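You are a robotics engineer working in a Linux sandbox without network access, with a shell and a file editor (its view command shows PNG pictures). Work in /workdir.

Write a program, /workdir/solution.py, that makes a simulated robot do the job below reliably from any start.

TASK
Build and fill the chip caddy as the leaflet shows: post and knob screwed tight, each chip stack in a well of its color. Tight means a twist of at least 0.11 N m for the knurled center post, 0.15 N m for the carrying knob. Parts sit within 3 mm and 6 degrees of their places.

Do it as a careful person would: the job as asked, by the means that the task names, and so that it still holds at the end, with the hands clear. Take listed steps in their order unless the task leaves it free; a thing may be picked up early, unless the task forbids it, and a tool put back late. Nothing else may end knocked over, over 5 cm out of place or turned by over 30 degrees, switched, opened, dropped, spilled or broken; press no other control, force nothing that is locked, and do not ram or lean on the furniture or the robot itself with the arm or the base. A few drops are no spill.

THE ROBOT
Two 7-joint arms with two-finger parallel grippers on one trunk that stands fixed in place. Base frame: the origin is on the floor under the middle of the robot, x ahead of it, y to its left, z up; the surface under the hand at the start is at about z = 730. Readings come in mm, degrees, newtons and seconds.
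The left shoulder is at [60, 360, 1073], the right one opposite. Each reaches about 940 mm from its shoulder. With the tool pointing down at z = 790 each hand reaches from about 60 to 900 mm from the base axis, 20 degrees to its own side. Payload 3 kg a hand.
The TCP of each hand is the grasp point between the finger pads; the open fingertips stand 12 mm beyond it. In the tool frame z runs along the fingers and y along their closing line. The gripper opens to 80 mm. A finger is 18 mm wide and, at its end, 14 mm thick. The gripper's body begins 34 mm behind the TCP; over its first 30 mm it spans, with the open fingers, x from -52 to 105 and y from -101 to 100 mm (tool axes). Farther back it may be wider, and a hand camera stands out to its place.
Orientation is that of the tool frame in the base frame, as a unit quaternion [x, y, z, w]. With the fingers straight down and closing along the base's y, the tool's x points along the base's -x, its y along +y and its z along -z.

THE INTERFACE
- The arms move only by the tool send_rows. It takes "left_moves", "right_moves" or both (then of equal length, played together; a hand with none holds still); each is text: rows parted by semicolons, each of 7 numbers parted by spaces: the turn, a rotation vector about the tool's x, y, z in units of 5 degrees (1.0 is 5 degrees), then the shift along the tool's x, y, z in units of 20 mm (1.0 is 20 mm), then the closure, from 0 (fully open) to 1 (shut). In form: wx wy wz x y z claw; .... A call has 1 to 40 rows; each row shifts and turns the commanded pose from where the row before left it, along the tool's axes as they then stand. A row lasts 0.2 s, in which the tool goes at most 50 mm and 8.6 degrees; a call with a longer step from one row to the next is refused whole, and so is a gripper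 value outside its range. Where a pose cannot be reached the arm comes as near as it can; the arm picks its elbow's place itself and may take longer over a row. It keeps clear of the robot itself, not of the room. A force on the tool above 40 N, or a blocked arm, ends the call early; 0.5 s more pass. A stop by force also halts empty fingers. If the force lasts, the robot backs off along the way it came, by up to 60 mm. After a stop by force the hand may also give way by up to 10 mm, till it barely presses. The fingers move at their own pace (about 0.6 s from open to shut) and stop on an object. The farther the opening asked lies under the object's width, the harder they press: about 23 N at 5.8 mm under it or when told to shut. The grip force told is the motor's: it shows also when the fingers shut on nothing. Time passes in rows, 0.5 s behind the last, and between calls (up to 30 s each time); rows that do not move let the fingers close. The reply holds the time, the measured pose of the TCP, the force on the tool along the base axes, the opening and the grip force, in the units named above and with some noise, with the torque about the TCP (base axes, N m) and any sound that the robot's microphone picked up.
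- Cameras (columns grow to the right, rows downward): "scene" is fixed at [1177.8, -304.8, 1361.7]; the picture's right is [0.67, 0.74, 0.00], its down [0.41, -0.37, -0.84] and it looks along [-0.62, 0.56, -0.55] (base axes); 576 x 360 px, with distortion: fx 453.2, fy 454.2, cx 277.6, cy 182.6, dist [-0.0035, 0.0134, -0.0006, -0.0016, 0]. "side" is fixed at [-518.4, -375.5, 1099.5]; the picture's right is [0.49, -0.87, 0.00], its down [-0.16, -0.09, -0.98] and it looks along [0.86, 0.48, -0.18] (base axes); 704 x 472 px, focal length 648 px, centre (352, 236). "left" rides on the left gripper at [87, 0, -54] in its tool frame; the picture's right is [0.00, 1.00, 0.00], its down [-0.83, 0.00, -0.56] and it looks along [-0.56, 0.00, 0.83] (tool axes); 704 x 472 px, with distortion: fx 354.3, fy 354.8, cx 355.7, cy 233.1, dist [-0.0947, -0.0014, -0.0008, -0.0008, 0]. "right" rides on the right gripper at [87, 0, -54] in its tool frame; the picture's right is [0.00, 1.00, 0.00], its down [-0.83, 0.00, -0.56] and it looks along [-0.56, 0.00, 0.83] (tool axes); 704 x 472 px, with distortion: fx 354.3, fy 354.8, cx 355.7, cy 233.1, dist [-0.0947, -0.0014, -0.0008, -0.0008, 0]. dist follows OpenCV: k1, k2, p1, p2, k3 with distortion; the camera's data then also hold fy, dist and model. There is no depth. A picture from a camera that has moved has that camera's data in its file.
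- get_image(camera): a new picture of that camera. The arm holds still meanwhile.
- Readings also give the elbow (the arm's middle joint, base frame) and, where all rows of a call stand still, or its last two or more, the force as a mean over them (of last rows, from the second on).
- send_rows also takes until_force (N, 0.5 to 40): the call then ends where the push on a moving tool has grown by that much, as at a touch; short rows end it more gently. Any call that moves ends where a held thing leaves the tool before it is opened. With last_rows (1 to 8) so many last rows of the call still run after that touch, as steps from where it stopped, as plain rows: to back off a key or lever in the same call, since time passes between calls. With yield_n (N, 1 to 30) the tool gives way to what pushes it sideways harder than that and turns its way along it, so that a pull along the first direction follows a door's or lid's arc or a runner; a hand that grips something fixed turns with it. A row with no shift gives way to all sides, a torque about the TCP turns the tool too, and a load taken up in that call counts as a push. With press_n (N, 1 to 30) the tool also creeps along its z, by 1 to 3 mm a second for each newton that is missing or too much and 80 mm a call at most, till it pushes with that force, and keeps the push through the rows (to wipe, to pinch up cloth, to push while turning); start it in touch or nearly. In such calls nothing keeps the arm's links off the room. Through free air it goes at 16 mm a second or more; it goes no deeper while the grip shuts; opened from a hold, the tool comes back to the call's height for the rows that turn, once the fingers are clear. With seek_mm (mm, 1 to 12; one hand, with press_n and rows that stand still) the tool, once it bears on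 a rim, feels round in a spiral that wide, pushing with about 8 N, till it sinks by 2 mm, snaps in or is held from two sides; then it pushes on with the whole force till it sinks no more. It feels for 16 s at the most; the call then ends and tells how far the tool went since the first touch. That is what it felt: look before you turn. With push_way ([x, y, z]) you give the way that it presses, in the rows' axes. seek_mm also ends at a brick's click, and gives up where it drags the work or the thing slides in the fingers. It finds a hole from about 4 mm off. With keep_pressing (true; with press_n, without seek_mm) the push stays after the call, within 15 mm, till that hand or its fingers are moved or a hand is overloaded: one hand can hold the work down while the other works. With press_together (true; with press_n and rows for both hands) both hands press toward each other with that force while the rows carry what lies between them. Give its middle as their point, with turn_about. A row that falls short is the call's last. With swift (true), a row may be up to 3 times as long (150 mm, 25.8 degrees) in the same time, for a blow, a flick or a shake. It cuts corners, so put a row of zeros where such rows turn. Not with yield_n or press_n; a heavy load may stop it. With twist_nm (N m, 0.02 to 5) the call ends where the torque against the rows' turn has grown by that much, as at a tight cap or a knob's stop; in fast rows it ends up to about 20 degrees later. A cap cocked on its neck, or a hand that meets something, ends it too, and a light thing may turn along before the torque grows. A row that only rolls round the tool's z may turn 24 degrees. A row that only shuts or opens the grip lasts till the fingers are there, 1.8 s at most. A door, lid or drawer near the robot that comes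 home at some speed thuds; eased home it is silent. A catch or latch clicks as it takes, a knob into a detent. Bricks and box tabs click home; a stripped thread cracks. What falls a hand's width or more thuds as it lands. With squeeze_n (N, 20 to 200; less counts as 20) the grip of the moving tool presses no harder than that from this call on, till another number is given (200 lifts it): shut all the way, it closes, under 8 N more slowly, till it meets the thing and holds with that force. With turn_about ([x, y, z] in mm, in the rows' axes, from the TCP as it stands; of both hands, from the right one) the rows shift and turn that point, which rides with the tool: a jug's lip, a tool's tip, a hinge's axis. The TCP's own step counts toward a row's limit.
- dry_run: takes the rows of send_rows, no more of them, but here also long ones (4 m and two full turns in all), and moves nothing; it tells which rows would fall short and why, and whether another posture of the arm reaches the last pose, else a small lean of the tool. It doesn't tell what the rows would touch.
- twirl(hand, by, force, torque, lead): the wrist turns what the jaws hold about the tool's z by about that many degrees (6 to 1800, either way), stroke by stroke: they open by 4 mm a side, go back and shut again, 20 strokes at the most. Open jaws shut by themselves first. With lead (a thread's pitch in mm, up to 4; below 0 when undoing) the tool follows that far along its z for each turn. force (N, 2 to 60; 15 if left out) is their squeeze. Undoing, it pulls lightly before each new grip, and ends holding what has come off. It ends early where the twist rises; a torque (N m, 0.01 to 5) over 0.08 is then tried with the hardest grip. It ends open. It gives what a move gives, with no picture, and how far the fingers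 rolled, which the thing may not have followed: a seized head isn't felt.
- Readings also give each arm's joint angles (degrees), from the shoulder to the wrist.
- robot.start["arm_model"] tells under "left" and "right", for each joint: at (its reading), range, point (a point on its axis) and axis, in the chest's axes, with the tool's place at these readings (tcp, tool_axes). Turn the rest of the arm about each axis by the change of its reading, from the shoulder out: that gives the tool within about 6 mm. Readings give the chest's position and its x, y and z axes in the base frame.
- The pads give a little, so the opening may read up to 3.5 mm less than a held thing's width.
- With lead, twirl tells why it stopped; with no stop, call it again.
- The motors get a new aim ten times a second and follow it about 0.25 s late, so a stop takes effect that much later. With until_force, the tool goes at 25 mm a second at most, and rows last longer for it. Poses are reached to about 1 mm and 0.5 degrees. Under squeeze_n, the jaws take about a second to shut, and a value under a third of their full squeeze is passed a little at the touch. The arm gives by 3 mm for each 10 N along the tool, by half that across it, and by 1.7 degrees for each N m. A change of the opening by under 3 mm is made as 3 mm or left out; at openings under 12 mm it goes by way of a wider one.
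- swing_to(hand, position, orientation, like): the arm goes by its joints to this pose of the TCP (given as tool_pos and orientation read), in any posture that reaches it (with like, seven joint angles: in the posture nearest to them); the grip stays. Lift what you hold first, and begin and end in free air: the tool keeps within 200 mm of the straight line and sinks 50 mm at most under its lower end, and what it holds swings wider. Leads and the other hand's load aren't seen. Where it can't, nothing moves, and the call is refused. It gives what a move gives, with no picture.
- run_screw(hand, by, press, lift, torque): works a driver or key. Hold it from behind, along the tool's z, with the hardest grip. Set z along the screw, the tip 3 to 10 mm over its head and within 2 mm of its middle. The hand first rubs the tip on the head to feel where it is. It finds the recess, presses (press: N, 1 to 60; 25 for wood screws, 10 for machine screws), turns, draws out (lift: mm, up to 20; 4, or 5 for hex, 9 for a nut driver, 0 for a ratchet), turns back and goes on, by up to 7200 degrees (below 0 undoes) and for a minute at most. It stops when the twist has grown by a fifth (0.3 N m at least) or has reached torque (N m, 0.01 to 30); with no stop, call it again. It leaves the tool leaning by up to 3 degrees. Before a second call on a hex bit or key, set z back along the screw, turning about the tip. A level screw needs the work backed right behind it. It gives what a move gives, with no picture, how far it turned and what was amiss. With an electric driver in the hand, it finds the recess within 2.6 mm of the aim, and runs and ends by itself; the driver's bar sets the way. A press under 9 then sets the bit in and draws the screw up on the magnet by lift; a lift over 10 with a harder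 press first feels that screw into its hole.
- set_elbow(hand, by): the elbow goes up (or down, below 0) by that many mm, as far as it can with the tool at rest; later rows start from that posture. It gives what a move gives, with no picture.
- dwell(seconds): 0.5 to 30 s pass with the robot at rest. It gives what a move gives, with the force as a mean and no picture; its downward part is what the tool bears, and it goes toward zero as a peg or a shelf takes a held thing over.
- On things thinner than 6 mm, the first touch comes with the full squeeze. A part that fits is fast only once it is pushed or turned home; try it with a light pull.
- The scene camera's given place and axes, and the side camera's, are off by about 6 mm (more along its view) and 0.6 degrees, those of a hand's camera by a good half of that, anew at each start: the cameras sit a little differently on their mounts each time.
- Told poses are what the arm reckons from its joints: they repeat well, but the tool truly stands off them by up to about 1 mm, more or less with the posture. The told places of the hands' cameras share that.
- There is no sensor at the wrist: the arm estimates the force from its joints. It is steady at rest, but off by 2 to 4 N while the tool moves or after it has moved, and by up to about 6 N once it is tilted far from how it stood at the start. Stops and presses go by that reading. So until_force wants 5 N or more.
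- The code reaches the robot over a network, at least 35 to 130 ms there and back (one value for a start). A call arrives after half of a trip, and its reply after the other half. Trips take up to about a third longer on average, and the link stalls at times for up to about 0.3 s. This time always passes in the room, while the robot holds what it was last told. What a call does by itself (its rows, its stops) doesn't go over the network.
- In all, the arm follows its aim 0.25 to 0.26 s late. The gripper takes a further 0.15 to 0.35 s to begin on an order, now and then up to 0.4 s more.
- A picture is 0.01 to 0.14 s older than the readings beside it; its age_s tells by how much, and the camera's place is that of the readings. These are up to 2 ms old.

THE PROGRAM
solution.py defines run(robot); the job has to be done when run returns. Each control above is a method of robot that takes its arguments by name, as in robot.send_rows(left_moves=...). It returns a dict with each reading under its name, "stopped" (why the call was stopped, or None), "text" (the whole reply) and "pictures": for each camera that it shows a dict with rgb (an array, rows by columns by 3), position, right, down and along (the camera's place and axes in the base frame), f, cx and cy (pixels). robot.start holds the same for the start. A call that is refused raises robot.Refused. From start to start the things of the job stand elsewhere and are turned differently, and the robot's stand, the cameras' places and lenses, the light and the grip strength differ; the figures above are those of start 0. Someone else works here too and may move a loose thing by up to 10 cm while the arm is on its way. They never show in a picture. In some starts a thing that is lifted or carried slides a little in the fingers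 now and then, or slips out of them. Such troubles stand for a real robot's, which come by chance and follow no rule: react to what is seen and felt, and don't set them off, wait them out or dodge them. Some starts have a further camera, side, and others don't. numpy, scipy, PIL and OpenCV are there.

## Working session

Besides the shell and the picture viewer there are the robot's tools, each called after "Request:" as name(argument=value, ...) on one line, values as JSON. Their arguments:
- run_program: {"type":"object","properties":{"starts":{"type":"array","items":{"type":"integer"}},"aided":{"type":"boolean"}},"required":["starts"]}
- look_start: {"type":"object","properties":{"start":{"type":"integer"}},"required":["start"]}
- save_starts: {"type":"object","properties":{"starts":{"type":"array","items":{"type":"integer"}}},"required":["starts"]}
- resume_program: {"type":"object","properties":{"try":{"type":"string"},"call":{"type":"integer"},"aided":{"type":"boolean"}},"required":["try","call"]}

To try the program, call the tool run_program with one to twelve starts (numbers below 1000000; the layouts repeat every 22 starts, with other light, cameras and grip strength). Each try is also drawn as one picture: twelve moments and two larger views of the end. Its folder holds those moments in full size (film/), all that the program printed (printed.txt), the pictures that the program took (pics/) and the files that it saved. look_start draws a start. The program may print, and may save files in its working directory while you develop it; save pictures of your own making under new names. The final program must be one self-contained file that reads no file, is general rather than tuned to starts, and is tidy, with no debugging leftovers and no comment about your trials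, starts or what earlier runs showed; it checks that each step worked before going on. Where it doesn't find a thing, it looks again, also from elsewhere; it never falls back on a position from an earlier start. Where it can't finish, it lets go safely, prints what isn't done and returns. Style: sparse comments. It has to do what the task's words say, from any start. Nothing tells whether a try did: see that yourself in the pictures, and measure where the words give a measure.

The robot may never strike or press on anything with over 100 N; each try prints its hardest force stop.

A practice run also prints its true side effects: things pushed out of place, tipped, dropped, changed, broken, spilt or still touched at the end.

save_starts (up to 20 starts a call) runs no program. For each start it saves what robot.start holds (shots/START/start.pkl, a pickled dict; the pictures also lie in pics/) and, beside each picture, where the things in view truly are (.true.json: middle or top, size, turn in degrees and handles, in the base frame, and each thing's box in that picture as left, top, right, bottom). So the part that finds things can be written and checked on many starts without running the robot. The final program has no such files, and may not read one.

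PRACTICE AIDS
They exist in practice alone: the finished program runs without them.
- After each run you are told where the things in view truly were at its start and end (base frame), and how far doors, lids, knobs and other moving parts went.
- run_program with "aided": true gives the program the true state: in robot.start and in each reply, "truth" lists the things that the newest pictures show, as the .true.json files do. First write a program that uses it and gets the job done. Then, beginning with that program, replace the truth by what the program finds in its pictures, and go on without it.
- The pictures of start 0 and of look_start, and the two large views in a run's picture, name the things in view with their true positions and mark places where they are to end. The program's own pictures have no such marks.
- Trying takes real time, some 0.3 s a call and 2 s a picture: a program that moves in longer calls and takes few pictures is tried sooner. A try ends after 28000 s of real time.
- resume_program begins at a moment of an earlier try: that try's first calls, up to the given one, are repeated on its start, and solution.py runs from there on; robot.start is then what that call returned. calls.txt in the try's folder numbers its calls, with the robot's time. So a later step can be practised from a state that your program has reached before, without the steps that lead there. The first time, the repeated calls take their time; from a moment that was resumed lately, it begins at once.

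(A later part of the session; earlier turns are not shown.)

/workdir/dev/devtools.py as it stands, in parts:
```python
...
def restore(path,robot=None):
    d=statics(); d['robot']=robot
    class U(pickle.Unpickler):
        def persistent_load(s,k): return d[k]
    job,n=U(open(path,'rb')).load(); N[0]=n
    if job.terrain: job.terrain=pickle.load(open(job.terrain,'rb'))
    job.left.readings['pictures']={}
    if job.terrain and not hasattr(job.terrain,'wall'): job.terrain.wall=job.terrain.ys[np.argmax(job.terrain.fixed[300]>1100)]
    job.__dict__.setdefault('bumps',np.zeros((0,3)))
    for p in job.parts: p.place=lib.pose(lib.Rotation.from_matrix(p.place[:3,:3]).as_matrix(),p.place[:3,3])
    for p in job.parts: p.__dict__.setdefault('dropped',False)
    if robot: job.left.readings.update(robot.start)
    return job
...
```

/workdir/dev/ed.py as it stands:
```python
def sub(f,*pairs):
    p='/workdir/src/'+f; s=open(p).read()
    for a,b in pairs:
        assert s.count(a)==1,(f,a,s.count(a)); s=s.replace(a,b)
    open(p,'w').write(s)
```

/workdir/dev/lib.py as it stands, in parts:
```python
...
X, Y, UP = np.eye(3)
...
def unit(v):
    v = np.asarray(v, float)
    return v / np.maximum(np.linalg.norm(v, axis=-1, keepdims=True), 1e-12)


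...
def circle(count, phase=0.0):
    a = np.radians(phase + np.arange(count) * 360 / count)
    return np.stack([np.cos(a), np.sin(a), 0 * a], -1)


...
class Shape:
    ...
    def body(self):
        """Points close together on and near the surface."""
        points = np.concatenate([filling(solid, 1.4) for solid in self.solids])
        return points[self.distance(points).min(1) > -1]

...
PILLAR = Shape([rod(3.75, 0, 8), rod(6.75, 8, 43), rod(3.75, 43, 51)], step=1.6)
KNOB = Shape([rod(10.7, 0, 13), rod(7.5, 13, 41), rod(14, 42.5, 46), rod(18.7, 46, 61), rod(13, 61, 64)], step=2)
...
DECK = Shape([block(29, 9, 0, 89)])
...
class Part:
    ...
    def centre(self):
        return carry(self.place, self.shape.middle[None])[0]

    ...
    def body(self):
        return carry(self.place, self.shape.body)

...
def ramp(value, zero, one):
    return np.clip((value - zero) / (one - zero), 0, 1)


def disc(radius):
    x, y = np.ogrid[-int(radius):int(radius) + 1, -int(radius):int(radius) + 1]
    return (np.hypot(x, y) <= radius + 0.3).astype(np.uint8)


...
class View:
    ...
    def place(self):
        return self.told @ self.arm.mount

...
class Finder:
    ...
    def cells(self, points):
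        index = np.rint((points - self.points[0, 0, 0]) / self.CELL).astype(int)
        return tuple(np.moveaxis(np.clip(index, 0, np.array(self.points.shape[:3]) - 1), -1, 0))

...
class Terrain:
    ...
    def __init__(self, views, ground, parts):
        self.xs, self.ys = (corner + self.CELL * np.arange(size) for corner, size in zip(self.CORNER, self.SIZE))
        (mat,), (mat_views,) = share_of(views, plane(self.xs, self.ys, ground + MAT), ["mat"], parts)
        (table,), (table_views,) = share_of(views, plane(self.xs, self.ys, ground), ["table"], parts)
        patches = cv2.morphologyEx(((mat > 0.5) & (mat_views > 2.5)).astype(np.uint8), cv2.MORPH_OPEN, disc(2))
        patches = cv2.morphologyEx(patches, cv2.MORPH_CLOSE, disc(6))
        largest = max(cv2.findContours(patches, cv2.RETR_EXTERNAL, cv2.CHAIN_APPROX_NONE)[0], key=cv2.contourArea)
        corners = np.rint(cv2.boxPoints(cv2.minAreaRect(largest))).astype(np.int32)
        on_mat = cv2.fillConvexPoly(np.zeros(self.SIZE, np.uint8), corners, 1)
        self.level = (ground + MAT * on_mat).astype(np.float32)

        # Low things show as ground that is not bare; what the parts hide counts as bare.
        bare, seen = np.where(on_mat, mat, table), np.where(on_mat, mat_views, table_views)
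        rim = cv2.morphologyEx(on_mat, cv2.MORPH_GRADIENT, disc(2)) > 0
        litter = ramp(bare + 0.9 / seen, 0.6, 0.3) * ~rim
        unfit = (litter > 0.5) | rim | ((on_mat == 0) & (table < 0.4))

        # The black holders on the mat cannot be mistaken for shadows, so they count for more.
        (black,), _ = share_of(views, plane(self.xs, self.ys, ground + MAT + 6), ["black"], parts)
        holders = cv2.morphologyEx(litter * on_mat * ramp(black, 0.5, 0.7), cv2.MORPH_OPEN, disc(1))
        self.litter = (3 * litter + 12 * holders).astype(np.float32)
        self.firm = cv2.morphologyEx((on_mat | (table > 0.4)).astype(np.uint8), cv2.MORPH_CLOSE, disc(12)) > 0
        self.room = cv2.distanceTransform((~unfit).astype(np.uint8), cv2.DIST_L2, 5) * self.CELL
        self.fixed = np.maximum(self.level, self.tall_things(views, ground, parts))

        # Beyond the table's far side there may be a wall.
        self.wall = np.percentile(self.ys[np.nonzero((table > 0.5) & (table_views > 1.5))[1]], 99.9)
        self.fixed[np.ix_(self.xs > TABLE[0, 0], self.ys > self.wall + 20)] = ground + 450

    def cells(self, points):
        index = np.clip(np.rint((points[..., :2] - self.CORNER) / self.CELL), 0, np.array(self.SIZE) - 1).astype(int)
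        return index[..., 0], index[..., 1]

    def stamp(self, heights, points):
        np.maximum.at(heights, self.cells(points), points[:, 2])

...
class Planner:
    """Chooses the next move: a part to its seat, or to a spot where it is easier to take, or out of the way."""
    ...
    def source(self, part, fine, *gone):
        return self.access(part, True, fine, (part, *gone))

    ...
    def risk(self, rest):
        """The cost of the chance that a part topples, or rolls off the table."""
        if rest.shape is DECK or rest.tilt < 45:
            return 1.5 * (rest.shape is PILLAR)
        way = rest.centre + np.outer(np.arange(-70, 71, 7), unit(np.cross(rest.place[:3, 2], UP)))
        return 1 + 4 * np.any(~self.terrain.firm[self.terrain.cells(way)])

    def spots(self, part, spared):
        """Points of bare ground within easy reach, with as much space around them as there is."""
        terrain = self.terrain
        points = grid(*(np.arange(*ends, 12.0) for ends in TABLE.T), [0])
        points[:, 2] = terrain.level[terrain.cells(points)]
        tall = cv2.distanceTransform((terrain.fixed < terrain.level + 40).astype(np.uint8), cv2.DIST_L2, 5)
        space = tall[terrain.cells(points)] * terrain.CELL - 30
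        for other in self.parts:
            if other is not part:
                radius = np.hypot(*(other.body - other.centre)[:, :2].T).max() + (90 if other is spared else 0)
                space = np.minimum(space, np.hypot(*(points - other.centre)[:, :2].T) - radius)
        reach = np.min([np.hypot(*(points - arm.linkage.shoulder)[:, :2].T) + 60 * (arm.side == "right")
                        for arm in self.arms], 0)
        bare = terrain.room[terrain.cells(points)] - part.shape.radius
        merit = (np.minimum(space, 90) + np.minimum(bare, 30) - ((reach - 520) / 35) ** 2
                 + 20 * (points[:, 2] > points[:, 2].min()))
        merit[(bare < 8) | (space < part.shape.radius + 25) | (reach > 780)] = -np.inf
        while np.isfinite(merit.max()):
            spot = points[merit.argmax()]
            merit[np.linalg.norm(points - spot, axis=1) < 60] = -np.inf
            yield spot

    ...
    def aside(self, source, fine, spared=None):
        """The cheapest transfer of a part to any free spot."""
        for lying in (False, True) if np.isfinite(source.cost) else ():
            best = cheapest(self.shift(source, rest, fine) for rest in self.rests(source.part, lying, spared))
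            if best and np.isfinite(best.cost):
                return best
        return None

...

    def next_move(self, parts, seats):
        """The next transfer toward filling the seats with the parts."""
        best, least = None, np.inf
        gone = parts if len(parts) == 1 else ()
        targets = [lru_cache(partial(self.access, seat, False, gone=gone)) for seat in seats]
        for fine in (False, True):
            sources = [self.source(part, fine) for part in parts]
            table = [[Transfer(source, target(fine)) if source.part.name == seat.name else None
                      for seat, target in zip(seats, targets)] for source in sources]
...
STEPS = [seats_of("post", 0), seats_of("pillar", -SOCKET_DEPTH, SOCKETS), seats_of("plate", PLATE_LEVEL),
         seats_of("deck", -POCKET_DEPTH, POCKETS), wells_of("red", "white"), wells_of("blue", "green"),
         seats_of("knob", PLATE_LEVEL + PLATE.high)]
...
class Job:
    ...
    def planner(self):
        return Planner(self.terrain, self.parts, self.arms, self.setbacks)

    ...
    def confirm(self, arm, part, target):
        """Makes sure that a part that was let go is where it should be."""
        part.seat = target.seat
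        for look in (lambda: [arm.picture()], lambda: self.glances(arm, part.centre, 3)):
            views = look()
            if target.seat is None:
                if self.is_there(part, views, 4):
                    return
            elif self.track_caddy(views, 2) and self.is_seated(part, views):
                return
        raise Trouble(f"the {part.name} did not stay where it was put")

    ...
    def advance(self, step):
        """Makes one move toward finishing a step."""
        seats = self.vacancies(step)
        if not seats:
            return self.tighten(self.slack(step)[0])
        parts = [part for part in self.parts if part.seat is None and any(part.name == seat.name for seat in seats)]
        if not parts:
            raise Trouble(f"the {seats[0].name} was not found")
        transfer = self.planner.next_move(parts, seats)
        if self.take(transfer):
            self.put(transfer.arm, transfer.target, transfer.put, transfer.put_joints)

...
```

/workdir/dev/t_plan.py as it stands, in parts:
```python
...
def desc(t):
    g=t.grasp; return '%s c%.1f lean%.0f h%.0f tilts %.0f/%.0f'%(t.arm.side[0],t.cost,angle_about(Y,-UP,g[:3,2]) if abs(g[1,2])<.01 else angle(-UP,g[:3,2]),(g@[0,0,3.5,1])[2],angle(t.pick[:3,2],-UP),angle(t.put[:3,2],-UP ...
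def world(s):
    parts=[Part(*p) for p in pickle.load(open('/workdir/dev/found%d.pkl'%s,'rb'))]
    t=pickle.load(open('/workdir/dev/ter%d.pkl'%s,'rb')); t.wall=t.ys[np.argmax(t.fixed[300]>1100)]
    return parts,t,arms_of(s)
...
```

```bash
cd /workdir/dev; export OMP_NUM_THREADS=1; cp -r ../src /tmp/src_ctx9; cat ed.py build.py
python3 - <<'EOF'
from ed import sub
sub('55_relief',
("""        self.firm = cv2.morphologyEx((on_mat | (table > 0.4)).astype(np.uint8), cv2.MORPH_CLOSE, disc(12)) > 0
        self.room = cv2.distanceTransform((~unfit).astype(np.uint8), cv2.DIST_L2, 5) * self.CELL
""","""        firm = cv2.morphologyEx((on_mat | (table > 0.4)).astype(np.uint8), cv2.MORPH_CLOSE, disc(12))
        self.inland, self.room = self.depth_in(firm), self.depth_in(~unfit)
"""),
("""    def stamp(self, heights, points):""","""    def depth_in(self, area):
        \"\"\"How far each cell lies within the area.\"\"\"
        return cv2.distanceTransform(area.astype(np.uint8), cv2.DIST_L2, 5) * self.CELL

    def stamp(self, heights, points):"""))
sub('65_moves',
("""        \"\"\"The cost of the chance that a part topples, or rolls off the table.\"\"\"
        if rest.shape is DECK or rest.tilt < 45:
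            return 1.5 * (rest.shape is PILLAR)
        way = rest.centre + np.outer(np.arange(-70, 71, 7), unit(np.cross(rest.place[:3, 2], UP)))
        return 1 + 4 * np.any(~self.terrain.firm[self.terrain.cells(way)])
""","""        \"\"\"The cost of the chance that a part topples, or falls or rolls off the table.\"\"\"
        terrain = self.terrain
        cost = 3 * ramp(terrain.inland[terrain.cells(rest.centre)], 75, 35)
        if rest.shape is DECK or rest.tilt < 45:
            return cost + 1.5 * (rest.shape is PILLAR)
        way = rest.centre + np.outer(np.arange(-70, 71, 7), unit(np.cross(rest.place[:3, 2], UP)))
        return cost + 1 + 4 * np.any(terrain.inland[terrain.cells(way)] == 0)
"""),
("""        tall = cv2.distanceTransform((terrain.fixed < terrain.level + 40).astype(np.uint8), cv2.DIST_L2, 5)
        space = tall[terrain.cells(points)] * terrain.CELL - 30
""","""        space = terrain.depth_in(terrain.fixed < terrain.level + 40)[terrain.cells(points)] - 30
"""),
("""        merit = (np.minimum(space, 90) + np.minimum(bare, 30) - ((reach - 520) / 35) ** 2
                 + 20 * (points[:, 2] > points[:, 2].min()))
""","""        merit = (np.minimum(space, 90) + np.minimum(bare, 30) + np.minimum(terrain.inland[terrain.cells(points)], 75)
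                 - ((reach - 520) / 35) ** 2 + 10 * (points[:, 2] > points[:, 2].min()))
"""),
("""    def next_move(self, parts, seats):""","""    def securing(self):
        \"\"\"A transfer to a safer spot, if the knob lies with its head on the very edge of the mat.\"\"\"
        for knob in (part for part in self.parts if part.shape is KNOB and 60 < part.tilt < 76):
            head = knob.body[KNOB.body[:, 2] > 45]
            if np.ptp(self.terrain.level[self.terrain.cells(head[head[:, 2].argmin()] + 6 * circle(12))]) > 1:
                transfer = self.aside(self.source(knob, True), True)
                return transfer if transfer and transfer.cost < self.HARD else None
        return None

    def next_move(self, parts, seats):"""))
sub('70_job',
("""        part.seat = target.seat
        for look""","""        if target.seat is not None:
            part.seat, part.place = target.seat, target.place
        for look"""),
("""        transfer = self.planner.next_move(parts, seats)
""","""        planner = self.planner
        transfer = step is not STEPS[-1] and planner.securing() or planner.next_move(parts, seats)
"""))
EOF
python3 build.py
cat >> devtools.py <<'EOF'
def upgrade(t):
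    if not hasattr(t,'inland'): t.inland=t.depth_in(t.firm)
    return t
EOF
sed -i "s/job.terrain=pickle.load(open(job.terrain,'rb'))/job.terrain=upgrade(pickle.load(open(job.terrain,'rb')))/" devtools.py
sed -i "s/t.wall=t.ys\[np.argmax(t.fixed\[300\]>1100)\]/t.wall=t.ys[np.argmax(t.fixed[300]>1100)]; t.inland=t.depth_in(t.firm)/" t_plan.py
cat > t_prec2.py <<'EOF'
from load import *
from lib import *
import devtools as D, t_plan, time
for f in sorted(glob.glob('/workdir/runs/0[23]*_start*/ck50.pkl'),key=lambda f:int(re.search(r'start(\d+)',f).group(1))%22):
    s=int(re.search(r'start(\d+)',f).group(1)); job=D.restore(f); t=time.time(); x=job.planner.securing()
    if x: print(s%22,s, t_plan.desc(x),x.target.centre.round(),round(x.target.tilt),'%.0fs'%(time.time()-t),flush=True)
EOF
python3 t_prec2.py
```

```text
def sub(f,*pairs):
    p='/workdir/src/'+f; s=open(p).read()
    for a,b in pairs:
        assert s.count(a)==1,(f,a,s.count(a)); s=s.replace(a,b)
    open(p,'w').write(s)
import glob,sys
s='\n\n'.join(open(f).read().rstrip()+'\n' for f in sorted(glob.glob('/workdir/src/*.py')))
open('/workdir/dev/lib.py','w').write(s)
if 'final' in sys.argv: open('/workdir/solution.py','w').write(s)Traceback (most recent call last):
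  File "<stdin>", line 2, in <module>
  File "/workdir/dev/ed.py", line 2, in sub
    p='/workdir/src/'+f; s=open(p).read()
                           ~~~~^^^
FileNotFoundError: [Errno 2] No such file or directory: '/workdir/src/55_relief'
Traceback (most recent call last):
  File "/workdir/dev/t_prec2.py", line 5, in <module>
    s=int(re.search(r'start(\d+)',f).group(1)); job=D.restore(f); t=time.time(); x=job.planner.securing()
                                                    ~~~~~~~~~^^^
  File "/workdir/dev/devtools.py", line 23, in restore
    if job.terrain: job.terrain=upgrade(pickle.load(open(job.terrain,'rb')))
                                ~~~~~~~^^^^^^^^^^^^^^^^^^^^^^^^^^^^^^^^^^^^^
  File "/workdir/dev/devtools.py", line 102, in upgrade
    if not hasattr(t,'inland'): t.inland=t.depth_in(t.firm)
                                         ^^^^^^^^^^
AttributeError: 'Terrain' object has no attribute 'depth_in'
```

```bash
cd /workdir && ls && wc -l src/*.py && cat dev/ed.py && cat dev/full.sh && cat dev/build.py
```

```text
dev
pics
runs
shots
solution.py
src
start0
v
  109 src/00_head.py
  180 src/10_shapes.py
  101 src/20_view.py
  101 src/25_fit.py
   66 src/30_linkage.py
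  174 src/40_arm.py
  248 src/50_find.py
  106 src/55_relief.py
   55 src/60_plan.py
   57 src/62_route.py
  267 src/65_moves.py
  465 src/70_job.py
 1929 total
def sub(f,*pairs):
    p='/workdir/src/'+f; s=open(p).read()
    for a,b in pairs:
        assert s.count(a)==1,(f,a,s.count(a)); s=s.replace(a,b)
    open(p,'w').write(s)
#!/bin/bash
# full.sh [maxset] [stopexpr]: solution.py runs the whole job with logging
cat > /workdir/solution.py <<F
import sys; sys.path.insert(0,'/workdir/dev')
import lib, devtools as D
from lib import *
def run(robot):
    D.instrument(); D.STOP=lambda s,step: ${2:-False}; D.MAXSET[0]=${1:-4}
    try: lib.run(robot)
    except D.Stop: print('stopped')
F
cd /workdir; python3 dev/build.py
import glob,sys
s='\n\n'.join(open(f).read().rstrip()+'\n' for f in sorted(glob.glob('/workdir/src/*.py')))
open('/workdir/dev/lib.py','w').write(s)
if 'final' in sys.argv: open('/workdir/solution.py','w').write(s)
```

```bash
cd /workdir && cat src/55_relief.py && cat src/65_moves.py
```

```text
# ---------------------------------------------------------------- what is in the way

SHEET_HEIGHT = 275


def stereo_points(views, ground):
    """Points of the room on which the pictures of neighbouring views agree, with the view they come from."""
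    lens = np.array([[88.0, 0, 96], [0, 88, 62], [0, 0, 1]])
    finer = np.diag([3, 3, 1]) @ lens
    images = []
    for view in views:
        rays = np.c_[grid(range(372), range(576))[:, ::-1], np.ones(372 * 576)] @ np.linalg.inv(finer).T
        light = np.log(view.smooth.mean(2) + 8)
        detail = (cv2.GaussianBlur(light, (0, 0), 1.1) - cv2.GaussianBlur(light, (0, 0), 5)) * view.open
        images.append(sample(detail, view.project(carry(view.place, 100 * rays).reshape(372, 576, 3))))
    pixels = np.c_[grid(range(124), range(192))[:, ::-1], np.ones(124 * 192)]
    points = []
    for k, view in enumerate(views):
        own = images[k][::3, ::3]
        power = cv2.blur(own * own, (5, 5)) + 2e-5
        to_rays = view.place[:3, :3] @ np.linalg.inv(lens)
        drops = -1 / np.linspace(1 / (view.eye[2] - ground + 15), 1 / 90, 230)
        nearest = np.argsort([np.linalg.norm(other.eye - view.eye) for other in views])[1:4]
        scores = np.zeros((len(nearest), len(drops), *own.shape), np.float32)
        for score, j in zip(scores, nearest):
            for i, drop in enumerate(drops):
                warp = finer @ views[j].place[:3, :3].T @ (np.eye(3) + np.outer(view.eye - views[j].eye, UP) / drop)
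                other = cv2.warpPerspective(images[j], warp @ to_rays, own.shape[::-1],
                                            flags=cv2.INTER_LINEAR | cv2.WARP_INVERSE_MAP)
                score[i] = cv2.blur(own * other, (5, 5)) / np.sqrt(power * (cv2.blur(other * other, (5, 5)) + 2e-5))
        agreed = (scores.sum(0) - scores.min(0)) / 2
        rays = pixels @ to_rays.T
        found = view.eye + rays * (drops[agreed.argmax(0).ravel()] / np.minimum(rays[:, 2], -0.01))[:, None]
        points.append(found[agreed.max(0).ravel() > 0.72])
    return points


class Terrain:
    """Height maps of the ground and of the things on it that are no parts of the caddy."""

    CELL = 2.0
    CORNER = np.array([0.0, -700.0])
    SIZE = (620, 750)

    def __init__(self, views, ground, parts):
        self.xs, self.ys = (corner + self.CELL * np.arange(size) for corner, size in zip(self.CORNER, self.SIZE))
        (mat,), (mat_views,) = share_of(views, plane(self.xs, self.ys, ground + MAT), ["mat"], parts)
        (table,), (table_views,) = share_of(views, plane(self.xs, self.ys, ground), ["table"], parts)
        patches = cv2.morphologyEx(((mat > 0.5) & (mat_views > 2.5)).astype(np.uint8), cv2.MORPH_OPEN, disc(2))
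        patches = cv2.morphologyEx(patches, cv2.MORPH_CLOSE, disc(6))
        largest = max(cv2.findContours(patches, cv2.RETR_EXTERNAL, cv2.CHAIN_APPROX_NONE)[0], key=cv2.contourArea)
        corners = np.rint(cv2.boxPoints(cv2.minAreaRect(largest))).astype(np.int32)
        on_mat = cv2.fillConvexPoly(np.zeros(self.SIZE, np.uint8), corners, 1)
        self.level = (ground + MAT * on_mat).astype(np.float32)

        # Low things show as ground that is not bare; what the parts hide counts as bare.
        bare, seen = np.where(on_mat, mat, table), np.where(on_mat, mat_views, table_views)
        rim = cv2.morphologyEx(on_mat, cv2.MORPH_GRADIENT, disc(2)) > 0
        litter = ramp(bare + 0.9 / seen, 0.6, 0.3) * ~rim
        unfit = (litter > 0.5) | rim | ((on_mat == 0) & (table < 0.4))

        # The black holders on the mat cannot be mistaken for shadows, so they count for more.
        (black,), _ = share_of(views, plane(self.xs, self.ys, ground + MAT + 6), ["black"], parts)
        holders = cv2.morphologyEx(litter * on_mat * ramp(black, 0.5, 0.7), cv2.MORPH_OPEN, disc(1))
        self.litter = (3 * litter + 12 * holders).astype(np.float32)
        self.firm = cv2.morphologyEx((on_mat | (table > 0.4)).astype(np.uint8), cv2.MORPH_CLOSE, disc(12)) > 0
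        self.room = cv2.distanceTransform((~unfit).astype(np.uint8), cv2.DIST_L2, 5) * self.CELL
        self.fixed = np.maximum(self.level, self.tall_things(views, ground, parts))

        # Beyond the table's far side there may be a wall.
        self.wall = np.percentile(self.ys[np.nonzero((table > 0.5) & (table_views > 1.5))[1]], 99.9)
        self.fixed[np.ix_(self.xs > TABLE[0, 0], self.ys > self.wall + 20)] = ground + 450

    def cells(self, points):
        index = np.clip(np.rint((points[..., :2] - self.CORNER) / self.CELL), 0, np.array(self.SIZE) - 1).astype(int)
        return index[..., 0], index[..., 1]

    def stamp(self, heights, points):
        np.maximum.at(heights, self.cells(points), points[:, 2])

    def tall_things(self, views, ground, parts):
        clouds = stereo_points([view for view in views if view.eye[2] > ground + 330], ground)
        clouds = [cloud[cloud[:, 2] > ground + MAT + 12] for cloud in clouds]
        points = np.concatenate(clouds)
        backing = sum(cKDTree(cloud).query(points, distance_upper_bound=5)[0] < 5 for cloud in clouds)
        points = points[backing >= 3]
        points = points[np.min([part.distance(points) for part in parts], 0) > 18]
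        heights = np.zeros(self.SIZE, np.float32)
        self.stamp(heights, points)
        _, labels, sizes, _ = cv2.connectedComponentsWithStats(cv2.dilate((heights > 0).astype(np.uint8), disc(4)))
        heights *= sizes[labels, cv2.CC_STAT_AREA] > 600

        # A sloping sheet, such as the leaflet, goes on down to the table and up beyond what was seen.
        floor = plane(self.xs, self.ys, 1)
        for label in np.flatnonzero(sizes[1:, cv2.CC_STAT_AREA] > 600) + 1:
            own = points[labels[self.cells(points)] == label]
            terms, near = np.c_[own[:, :2], np.ones(len(own))], np.ones(len(own), bool)
            for limit in (40, 20, 12, 8, 6):
                slope = np.linalg.lstsq(terms[near], own[near, 2], rcond=None)[0]
                near = np.abs(terms @ slope - own[:, 2]) < limit
            if near.mean() > 0.5 and 0.7 < np.hypot(*slope[:2]) < 4:
                across = unit(np.cross(UP, slope))
                low, high = np.percentile(own[near] @ across, (0.2, 99.8))
                sheet = np.minimum(floor @ slope + 2, ground + SHEET_HEIGHT)
                heights = np.maximum(heights, sheet * (np.abs(floor @ across - (low + high) / 2) < (high - low) / 2 + 12))
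        return cv2.morphologyEx(heights.astype(np.float32), cv2.MORPH_CLOSE, disc(8))
# ---------------------------------------------------------------- planning

GAPE, RELEASE = 10, 6  # how much wider than a part the fingers are before they take it, and after they let go
HOVER = 70  # from how far above a part the hand looks at it

# For each shape: the heights at which the pads may hold it, how far past its axis they may reach instead of all the
# way, the height of its balance point, and a cost per mm from there.
GRIPS = {STACK: ((42, 54, 64, 70, 76), (8,), 41.5, 0.03), DECK: ((45, 58, 68, 75, 80), (7.5,), 44.5, 0.015),
         PILLAR: ((25, 30, 34, 37), (6, 4.5), 25.5, 0), POST: ((12, 18, 25, 29, 33.8, 47, 58), (10, 8, 4.5), 20, 0.04),
         KNOB: ((27, 51, 53.5), (9, 5), 35, 0), PLATE: ((16.5,), (), 3, 0)}

# Ways to hold a part: the tool's poses in its frame, the widths held, how much wider the fingers come, and the costs.
Grasps = namedtuple("Grasps", "poses widths gapes costs")


def one_grasp(place, width):
    return Grasps(place[None], np.array([width]), np.array([GAPE]), np.zeros(1))


@lru_cache
def grasps_of(shape, fine):
    heights, bites, balance, weight = GRIPS[shape]
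    flat = shape is DECK
    leans = (12, 25, 38, 45, 52, 58, 64, 70, 76, 82, 90, 100, 115, 135) if fine else (15, 30, 45, 60, 75, 90)
    leans = [0] if shape is PLATE else [0, *leans, *np.negative(leans)]
    sides = (0, 90) if flat else range(0, 180, 15) if shape is PLATE else (0,)
    found = []
    for side, lean, height in itertools.product(sides, leans, heights):
        sine, cosine = np.abs([np.sin(np.radians(lean)), np.cos(np.radians(lean))])
        solid = next(solid for solid in shape.solids if solid[2] < height < solid[3])
        width = 2 * solid[5 if flat and side == 0 else 4]
        axis = np.outer(np.arange(solid[2], solid[3], 0.25), UP)
        deepest = PAD * (sine + cosine)
        for bite in [deepest] + [bite for bite in bites if bite < deepest - 1 and abs(lean) > 35]:
            pads = pose(turn(Y, lean) @ DOWN, ((deepest - bite) * np.sign(lean), 0, height))
            tool = pose(turn(UP, side)) @ pads @ pose(p=-PAD_MIDDLE * UP)
            touching = 0.25 * np.sum(np.abs(carry(inverse(pads), axis)).max(1) < PAD)
            if touching > 8 and shape.distance(carry(tool, np.r_[HAND, finger_points(width + 2)])).min() > 0.5:
                cost = (4 * ramp(touching, 16, 8) ** 2 + (flat and side == 0) + weight * abs(height - balance) * (0.2 + sine)
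                        + (bite < deepest) * (3 * ramp(bite, 11, 6) ** 2 + 3 * ramp(bite, 6, 4.5)))
                found += [(tool, width, GAPE, cost), (tool, width, GAPE / 2, cost + 4)][:1 + (fine and abs(lean) > 70)]
    return Grasps(*map(np.array, zip(*found)))


class Access:
    """For each grasp of a part at a place, the best tool pose and posture of each arm, and their cost."""

    def __init__(self, part, room, arms, picking, grasps, step=7.5, whim=None, among=True):
        self.part, self.grasps = part, grasps
        frame, spins = part.place, np.arange(0.0, 360, 180 if part.shape in (DECK, PLATE) else step)
        if len(spins) > 2:
            frame = pose(along(frame[:3, 2]), frame[:3, 3])
        frames = frame @ pose(turn(UP, spins))
        if picking and part.reversible:
            frames = np.concatenate([frames, frames @ part.shape.reversal])
        tools = frames[None] @ grasps.poses[:, None]
        tilt = angle(tools[..., :3, 2], -UP)
        roll = np.abs(angle(tools[..., :3, 1], UP) - 90)
        cost = np.where((tilt < 92) & (roll < 24) & np.reshape(among, (-1, 1)),
                        (0.5 if picking else 1) * (tilt / 45) ** 2 + roll / 8, np.inf)
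        if whim:
            cost += whim(cost.shape)
        own = np.zeros(room.terrain.SIZE, np.float32)
        if picking:
            room.terrain.stamp(own, part.body)
        openings = grasps.widths + (grasps.gapes if picking else RELEASE)
        for opening in np.unique(openings):
            chosen = np.argwhere(np.isfinite(cost) & (openings == opening)[:, None])
            for some in np.array_split(chosen, len(chosen) // 300 + 1):
                cost[tuple(some.T)] += room.crowding(tools[tuple(some.T)], opening, own)

        # Poses that differ by only a few mm share one look at the arm's posture.
        chosen = np.isfinite(cost)
        keys = np.c_[tools[chosen][:, :3, :2].reshape(-1, 6) * 50, tools[chosen][:, :3, 3] / 12].round()
        _, first, alike = np.unique(keys, axis=0, return_index=True, return_inverse=True)
        distinct, self.ways = tools[chosen][first], {}
        for arm in arms:
            joints, total = np.zeros(cost.shape + (7,)), cost.copy()
            found, strain = arm.postures(distinct, room, step=10)

            # Close to the shoulder the hand may be unable to rise.
            cramped = np.flatnonzero(np.isfinite(strain) & ((found[:, 3] > 135) | (found[:, 5] < 0)))
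            higher, risen = arm.postures(moved(distinct[cramped], (HOVER + 20) * UP), room, found[cramped], 10)
            drift = np.abs(higher - found[cramped]).max(1)
            strain[cramped] += np.where(np.isfinite(risen) & (drift < 50), 1.5 * ramp(drift, 20, 50), np.inf)
            joints[chosen] = found[alike]
            total[chosen] += strain[alike] + 0.35 * (arm.side == "right")
            best = np.arange(len(cost)), total.argmin(1)
            self.ways[arm] = total[best], tools[best], joints[best]
        self.costs = np.min([way[0] for way in self.ways.values()], 0) + grasps.costs
        self.cost = self.costs.min()


class Transfer:
    """The best way to take a part from one place and put it at another with one arm."""

    def __init__(self, source, target):
        self.part, self.target, self.cost = source.part, target.part, np.inf
        poses, widths, gapes, costs = source.grasps
        for arm, (picking, picks, pick_joints) in source.ways.items():
            putting, puts, put_joints = target.ways[arm]
            total = picking + putting + costs
            k = total.argmin()
            if total[k] < self.cost:
                self.cost, self.arm, self.grasp, self.width, self.gape = total[k], arm, poses[k], widths[k], gapes[k]
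                self.pick, self.pick_joints, self.put, self.put_joints = picks[k], pick_joints[k], puts[k], put_joints[k]


def cheapest(transfers):
    return min(transfers, key=lambda transfer: transfer.cost, default=None)


class Planner:
    """Chooses the next move: a part to its seat, or to a spot where it is easier to take, or out of the way."""

    EASY, DETOUR, HARD = 7.0, 3.0, 19.0

    def __init__(self, terrain, parts, arms, setbacks):
        self.terrain, self.parts, self.arms, self.breadth = terrain, parts, arms, 4
        self.room = lru_cache(4)(lambda *gone: Room(terrain, [part for part in parts if part not in gone]))
        random = np.random.default_rng(setbacks)
        self.whim = (lambda shape: random.random(shape) * min(setbacks, 4)) if setbacks else None

    def access(self, part, picking, fine, gone, among=True):
        return Access(part, self.room(*gone), self.arms, picking, grasps_of(part.shape, fine),
                      7.5 if fine and (picking or part.seat is not None) else 15, self.whim, among)

    def source(self, part, fine, *gone):
        return self.access(part, True, fine, (part, *gone))

    def shift(self, source, rest, fine):
        """The cheapest transfer to a free spot."""
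        transfer = Transfer(source, self.access(rest, False, fine, (source.part,), np.isfinite(source.costs)))
        transfer.cost += self.risk(rest)
        return transfer

    def risk(self, rest):
        """The cost of the chance that a part topples, or rolls off the table."""
        if rest.shape is DECK or rest.tilt < 45:
            return 1.5 * (rest.shape is PILLAR)
        way = rest.centre + np.outer(np.arange(-70, 71, 7), unit(np.cross(rest.place[:3, 2], UP)))
        return 1 + 4 * np.any(~self.terrain.firm[self.terrain.cells(way)])

    def spots(self, part, spared):
        """Points of bare ground within easy reach, with as much space around them as there is."""
        terrain = self.terrain
        points = grid(*(np.arange(*ends, 12.0) for ends in TABLE.T), [0])
        points[:, 2] = terrain.level[terrain.cells(points)]
        tall = cv2.distanceTransform((terrain.fixed < terrain.level + 40).astype(np.uint8), cv2.DIST_L2, 5)
        space = tall[terrain.cells(points)] * terrain.CELL - 30
        for other in self.parts:
            if other is not part:
                radius = np.hypot(*(other.body - other.centre)[:, :2].T).max() + (90 if other is spared else 0)
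                space = np.minimum(space, np.hypot(*(points - other.centre)[:, :2].T) - radius)
        reach = np.min([np.hypot(*(points - arm.linkage.shoulder)[:, :2].T) + 60 * (arm.side == "right")
                        for arm in self.arms], 0)
        bare = terrain.room[terrain.cells(points)] - part.shape.radius
        merit = (np.minimum(space, 90) + np.minimum(bare, 30) - ((reach - 520) / 35) ** 2
                 + 20 * (points[:, 2] > points[:, 2].min()))
        merit[(bare < 8) | (space < part.shape.radius + 25) | (reach > 780)] = -np.inf
        while np.isfinite(merit.max()):
            spot = points[merit.argmax()]
            merit[np.linalg.norm(points - spot, axis=1) < 60] = -np.inf
            yield spot

    def rests(self, part, lying, spared=None):
        """The part as it would stand, or lie, at a few free spots."""
        headings = range(0, 180 if part.reversible else 360, 45) if lying or part.shape is DECK else (0,)
        for spot, heading in itertools.product(itertools.islice(self.spots(part, spared), self.breadth), headings):
            rest = Part(part.name, pose(turn(UP, heading) @ turn(X, lying * (80 if part.shape is KNOB else 90))))
            rest.place = moved(rest.place, spot - (*rest.centre[:2], rest.lowest))
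            under = self.terrain.cells(rest.body)
            if np.ptp(self.terrain.level[under]) < 1 and self.terrain.room[under].min() > 5:
                yield rest

    def placing(self, arm, targets):
        """For the part as the arm holds it: the first of the targets that it can go to, the tool's pose and joints."""
        part, self.breadth = arm.load, 8
        standing, lying = (self.rests(part, lying) for lying in (False, True))
        for target in itertools.chain(targets, standing, sorted(lying, key=self.risk), [Part(part.name, arm.origin)]):
            (cost,), (tool,), (joints,) = Access(target, self.room(part), [arm], False,
                                                 one_grasp(arm.grasp, arm.opening)).ways[arm]
            if np.isfinite(cost):
                return target, tool, joints
        raise Trouble(f"there is no place to put the {part.name}")

    def aside(self, source, fine, spared=None):
        """The cheapest transfer of a part to any free spot."""
        for lying in (False, True) if np.isfinite(source.cost) else ():
            best = cheapest(self.shift(source, rest, fine) for rest in self.rests(source.part, lying, spared))
            if best and np.isfinite(best.cost):
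                return best
        return None

    def detour(self, source, targets, fine, limit):
        """The first move of the cheapest way to a seat by way of free spots, and the cost of the whole way."""
        part, best, stands = source.part, None, []
        for rest in self.rests(part, False):
            plain = self.source(rest, False, part)
            onward = min(Transfer(plain, target(False)).cost for target in targets) + self.risk(rest) + self.DETOUR
            if onward + source.cost < limit:
                stands.append((self.access(rest, False, fine, (part,)), onward))
        for stand, onward in stands:
            first = Transfer(source, stand)
            if first.cost + onward < limit:
                best, limit = first, first.cost + onward
        ends = stands + [(target(fine), 0) for target in targets]
        for rest in self.rests(part, True) if fine and part.tilt > 45 and ends else ():
            if source.cost + self.risk(rest) + 2 * self.DETOUR < limit:
                first = self.shift(source, rest, fine)
                if first.cost + 2 * self.DETOUR < limit:
                    again = self.source(rest, fine, part)
                    cost = first.cost + self.DETOUR + min(Transfer(again, end).cost + onward for end, onward in ends)
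                    if cost < limit:
                        best, limit = first, cost
        return best, limit

    def clearing(self, part, depth=2):
        """A transfer that takes one of the part's neighbours out of the hand's way."""
        near = sorted((other for other in self.parts if other is not part and other.shape.size < 100
                       and other.seat is None and np.linalg.norm(other.centre - part.centre) < 190),
                      key=lambda other: -np.linalg.norm(other.centre - part.centre))
        limit = self.source(part, True, *near).cost + 3
        if not np.isfinite(limit):
            return None
        for other in near:
            rest = [gone for gone in near if gone is not other]
            if self.source(part, True, *rest).cost < limit:
                near = rest
        for fine in (False, True):
            best = cheapest(filter(None, (self.aside(self.source(other, fine), fine, part) for other in near)))
            if best:
                return best
        return cheapest(filter(None, (self.clearing(other, depth - 1) for other in near if depth)))

    def next_move(self, parts, seats):
        """The next transfer toward filling the seats with the parts."""
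        best, least = None, np.inf
        gone = parts if len(parts) == 1 else ()
        targets = [lru_cache(partial(self.access, seat, False, gone=gone)) for seat in seats]
        for fine in (False, True):
            sources = [self.source(part, fine) for part in parts]
            table = [[Transfer(source, target(fine)) if source.part.name == seat.name else None
                      for seat, target in zip(seats, targets)] for source in sources]

            # The seats that allow the most grasps are kept for the parts that are hard to take.
            ease = [8 * np.isfinite([way[0] for way in target(fine).ways.values()]).mean() for target in targets]
            pairs = linear_sum_assignment([[min(t.cost + kept, 28) if t else 99 for t, kept in zip(row, ease)]
                                           for row in table])
            direct = cheapest(filter(None, (table[i][j] for i, j in zip(*pairs))))
            if direct.cost < least:
                best, least = direct, direct.cost
            for source in sorted(sources, key=lambda source: source.cost):
                if least > self.EASY and source.cost + self.DETOUR + 2 < least:
                    own = [target for seat, target in zip(seats, targets) if seat.name == source.part.name]
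                    first, least = self.detour(source, own, fine, least)
                    best = first or best
            if least < self.EASY:
                break
        if least > self.HARD:
            best = cheapest(filter(None, map(self.clearing, parts))) or best
        if least > self.HARD and self.breadth < 14 and (best is None or best.cost > self.HARD):
            self.breadth = 14
            return self.next_move(parts, seats)
        if best is None:
            raise Trouble(f"there is no way to bring the {parts[0].name} to its place")
        return best
```

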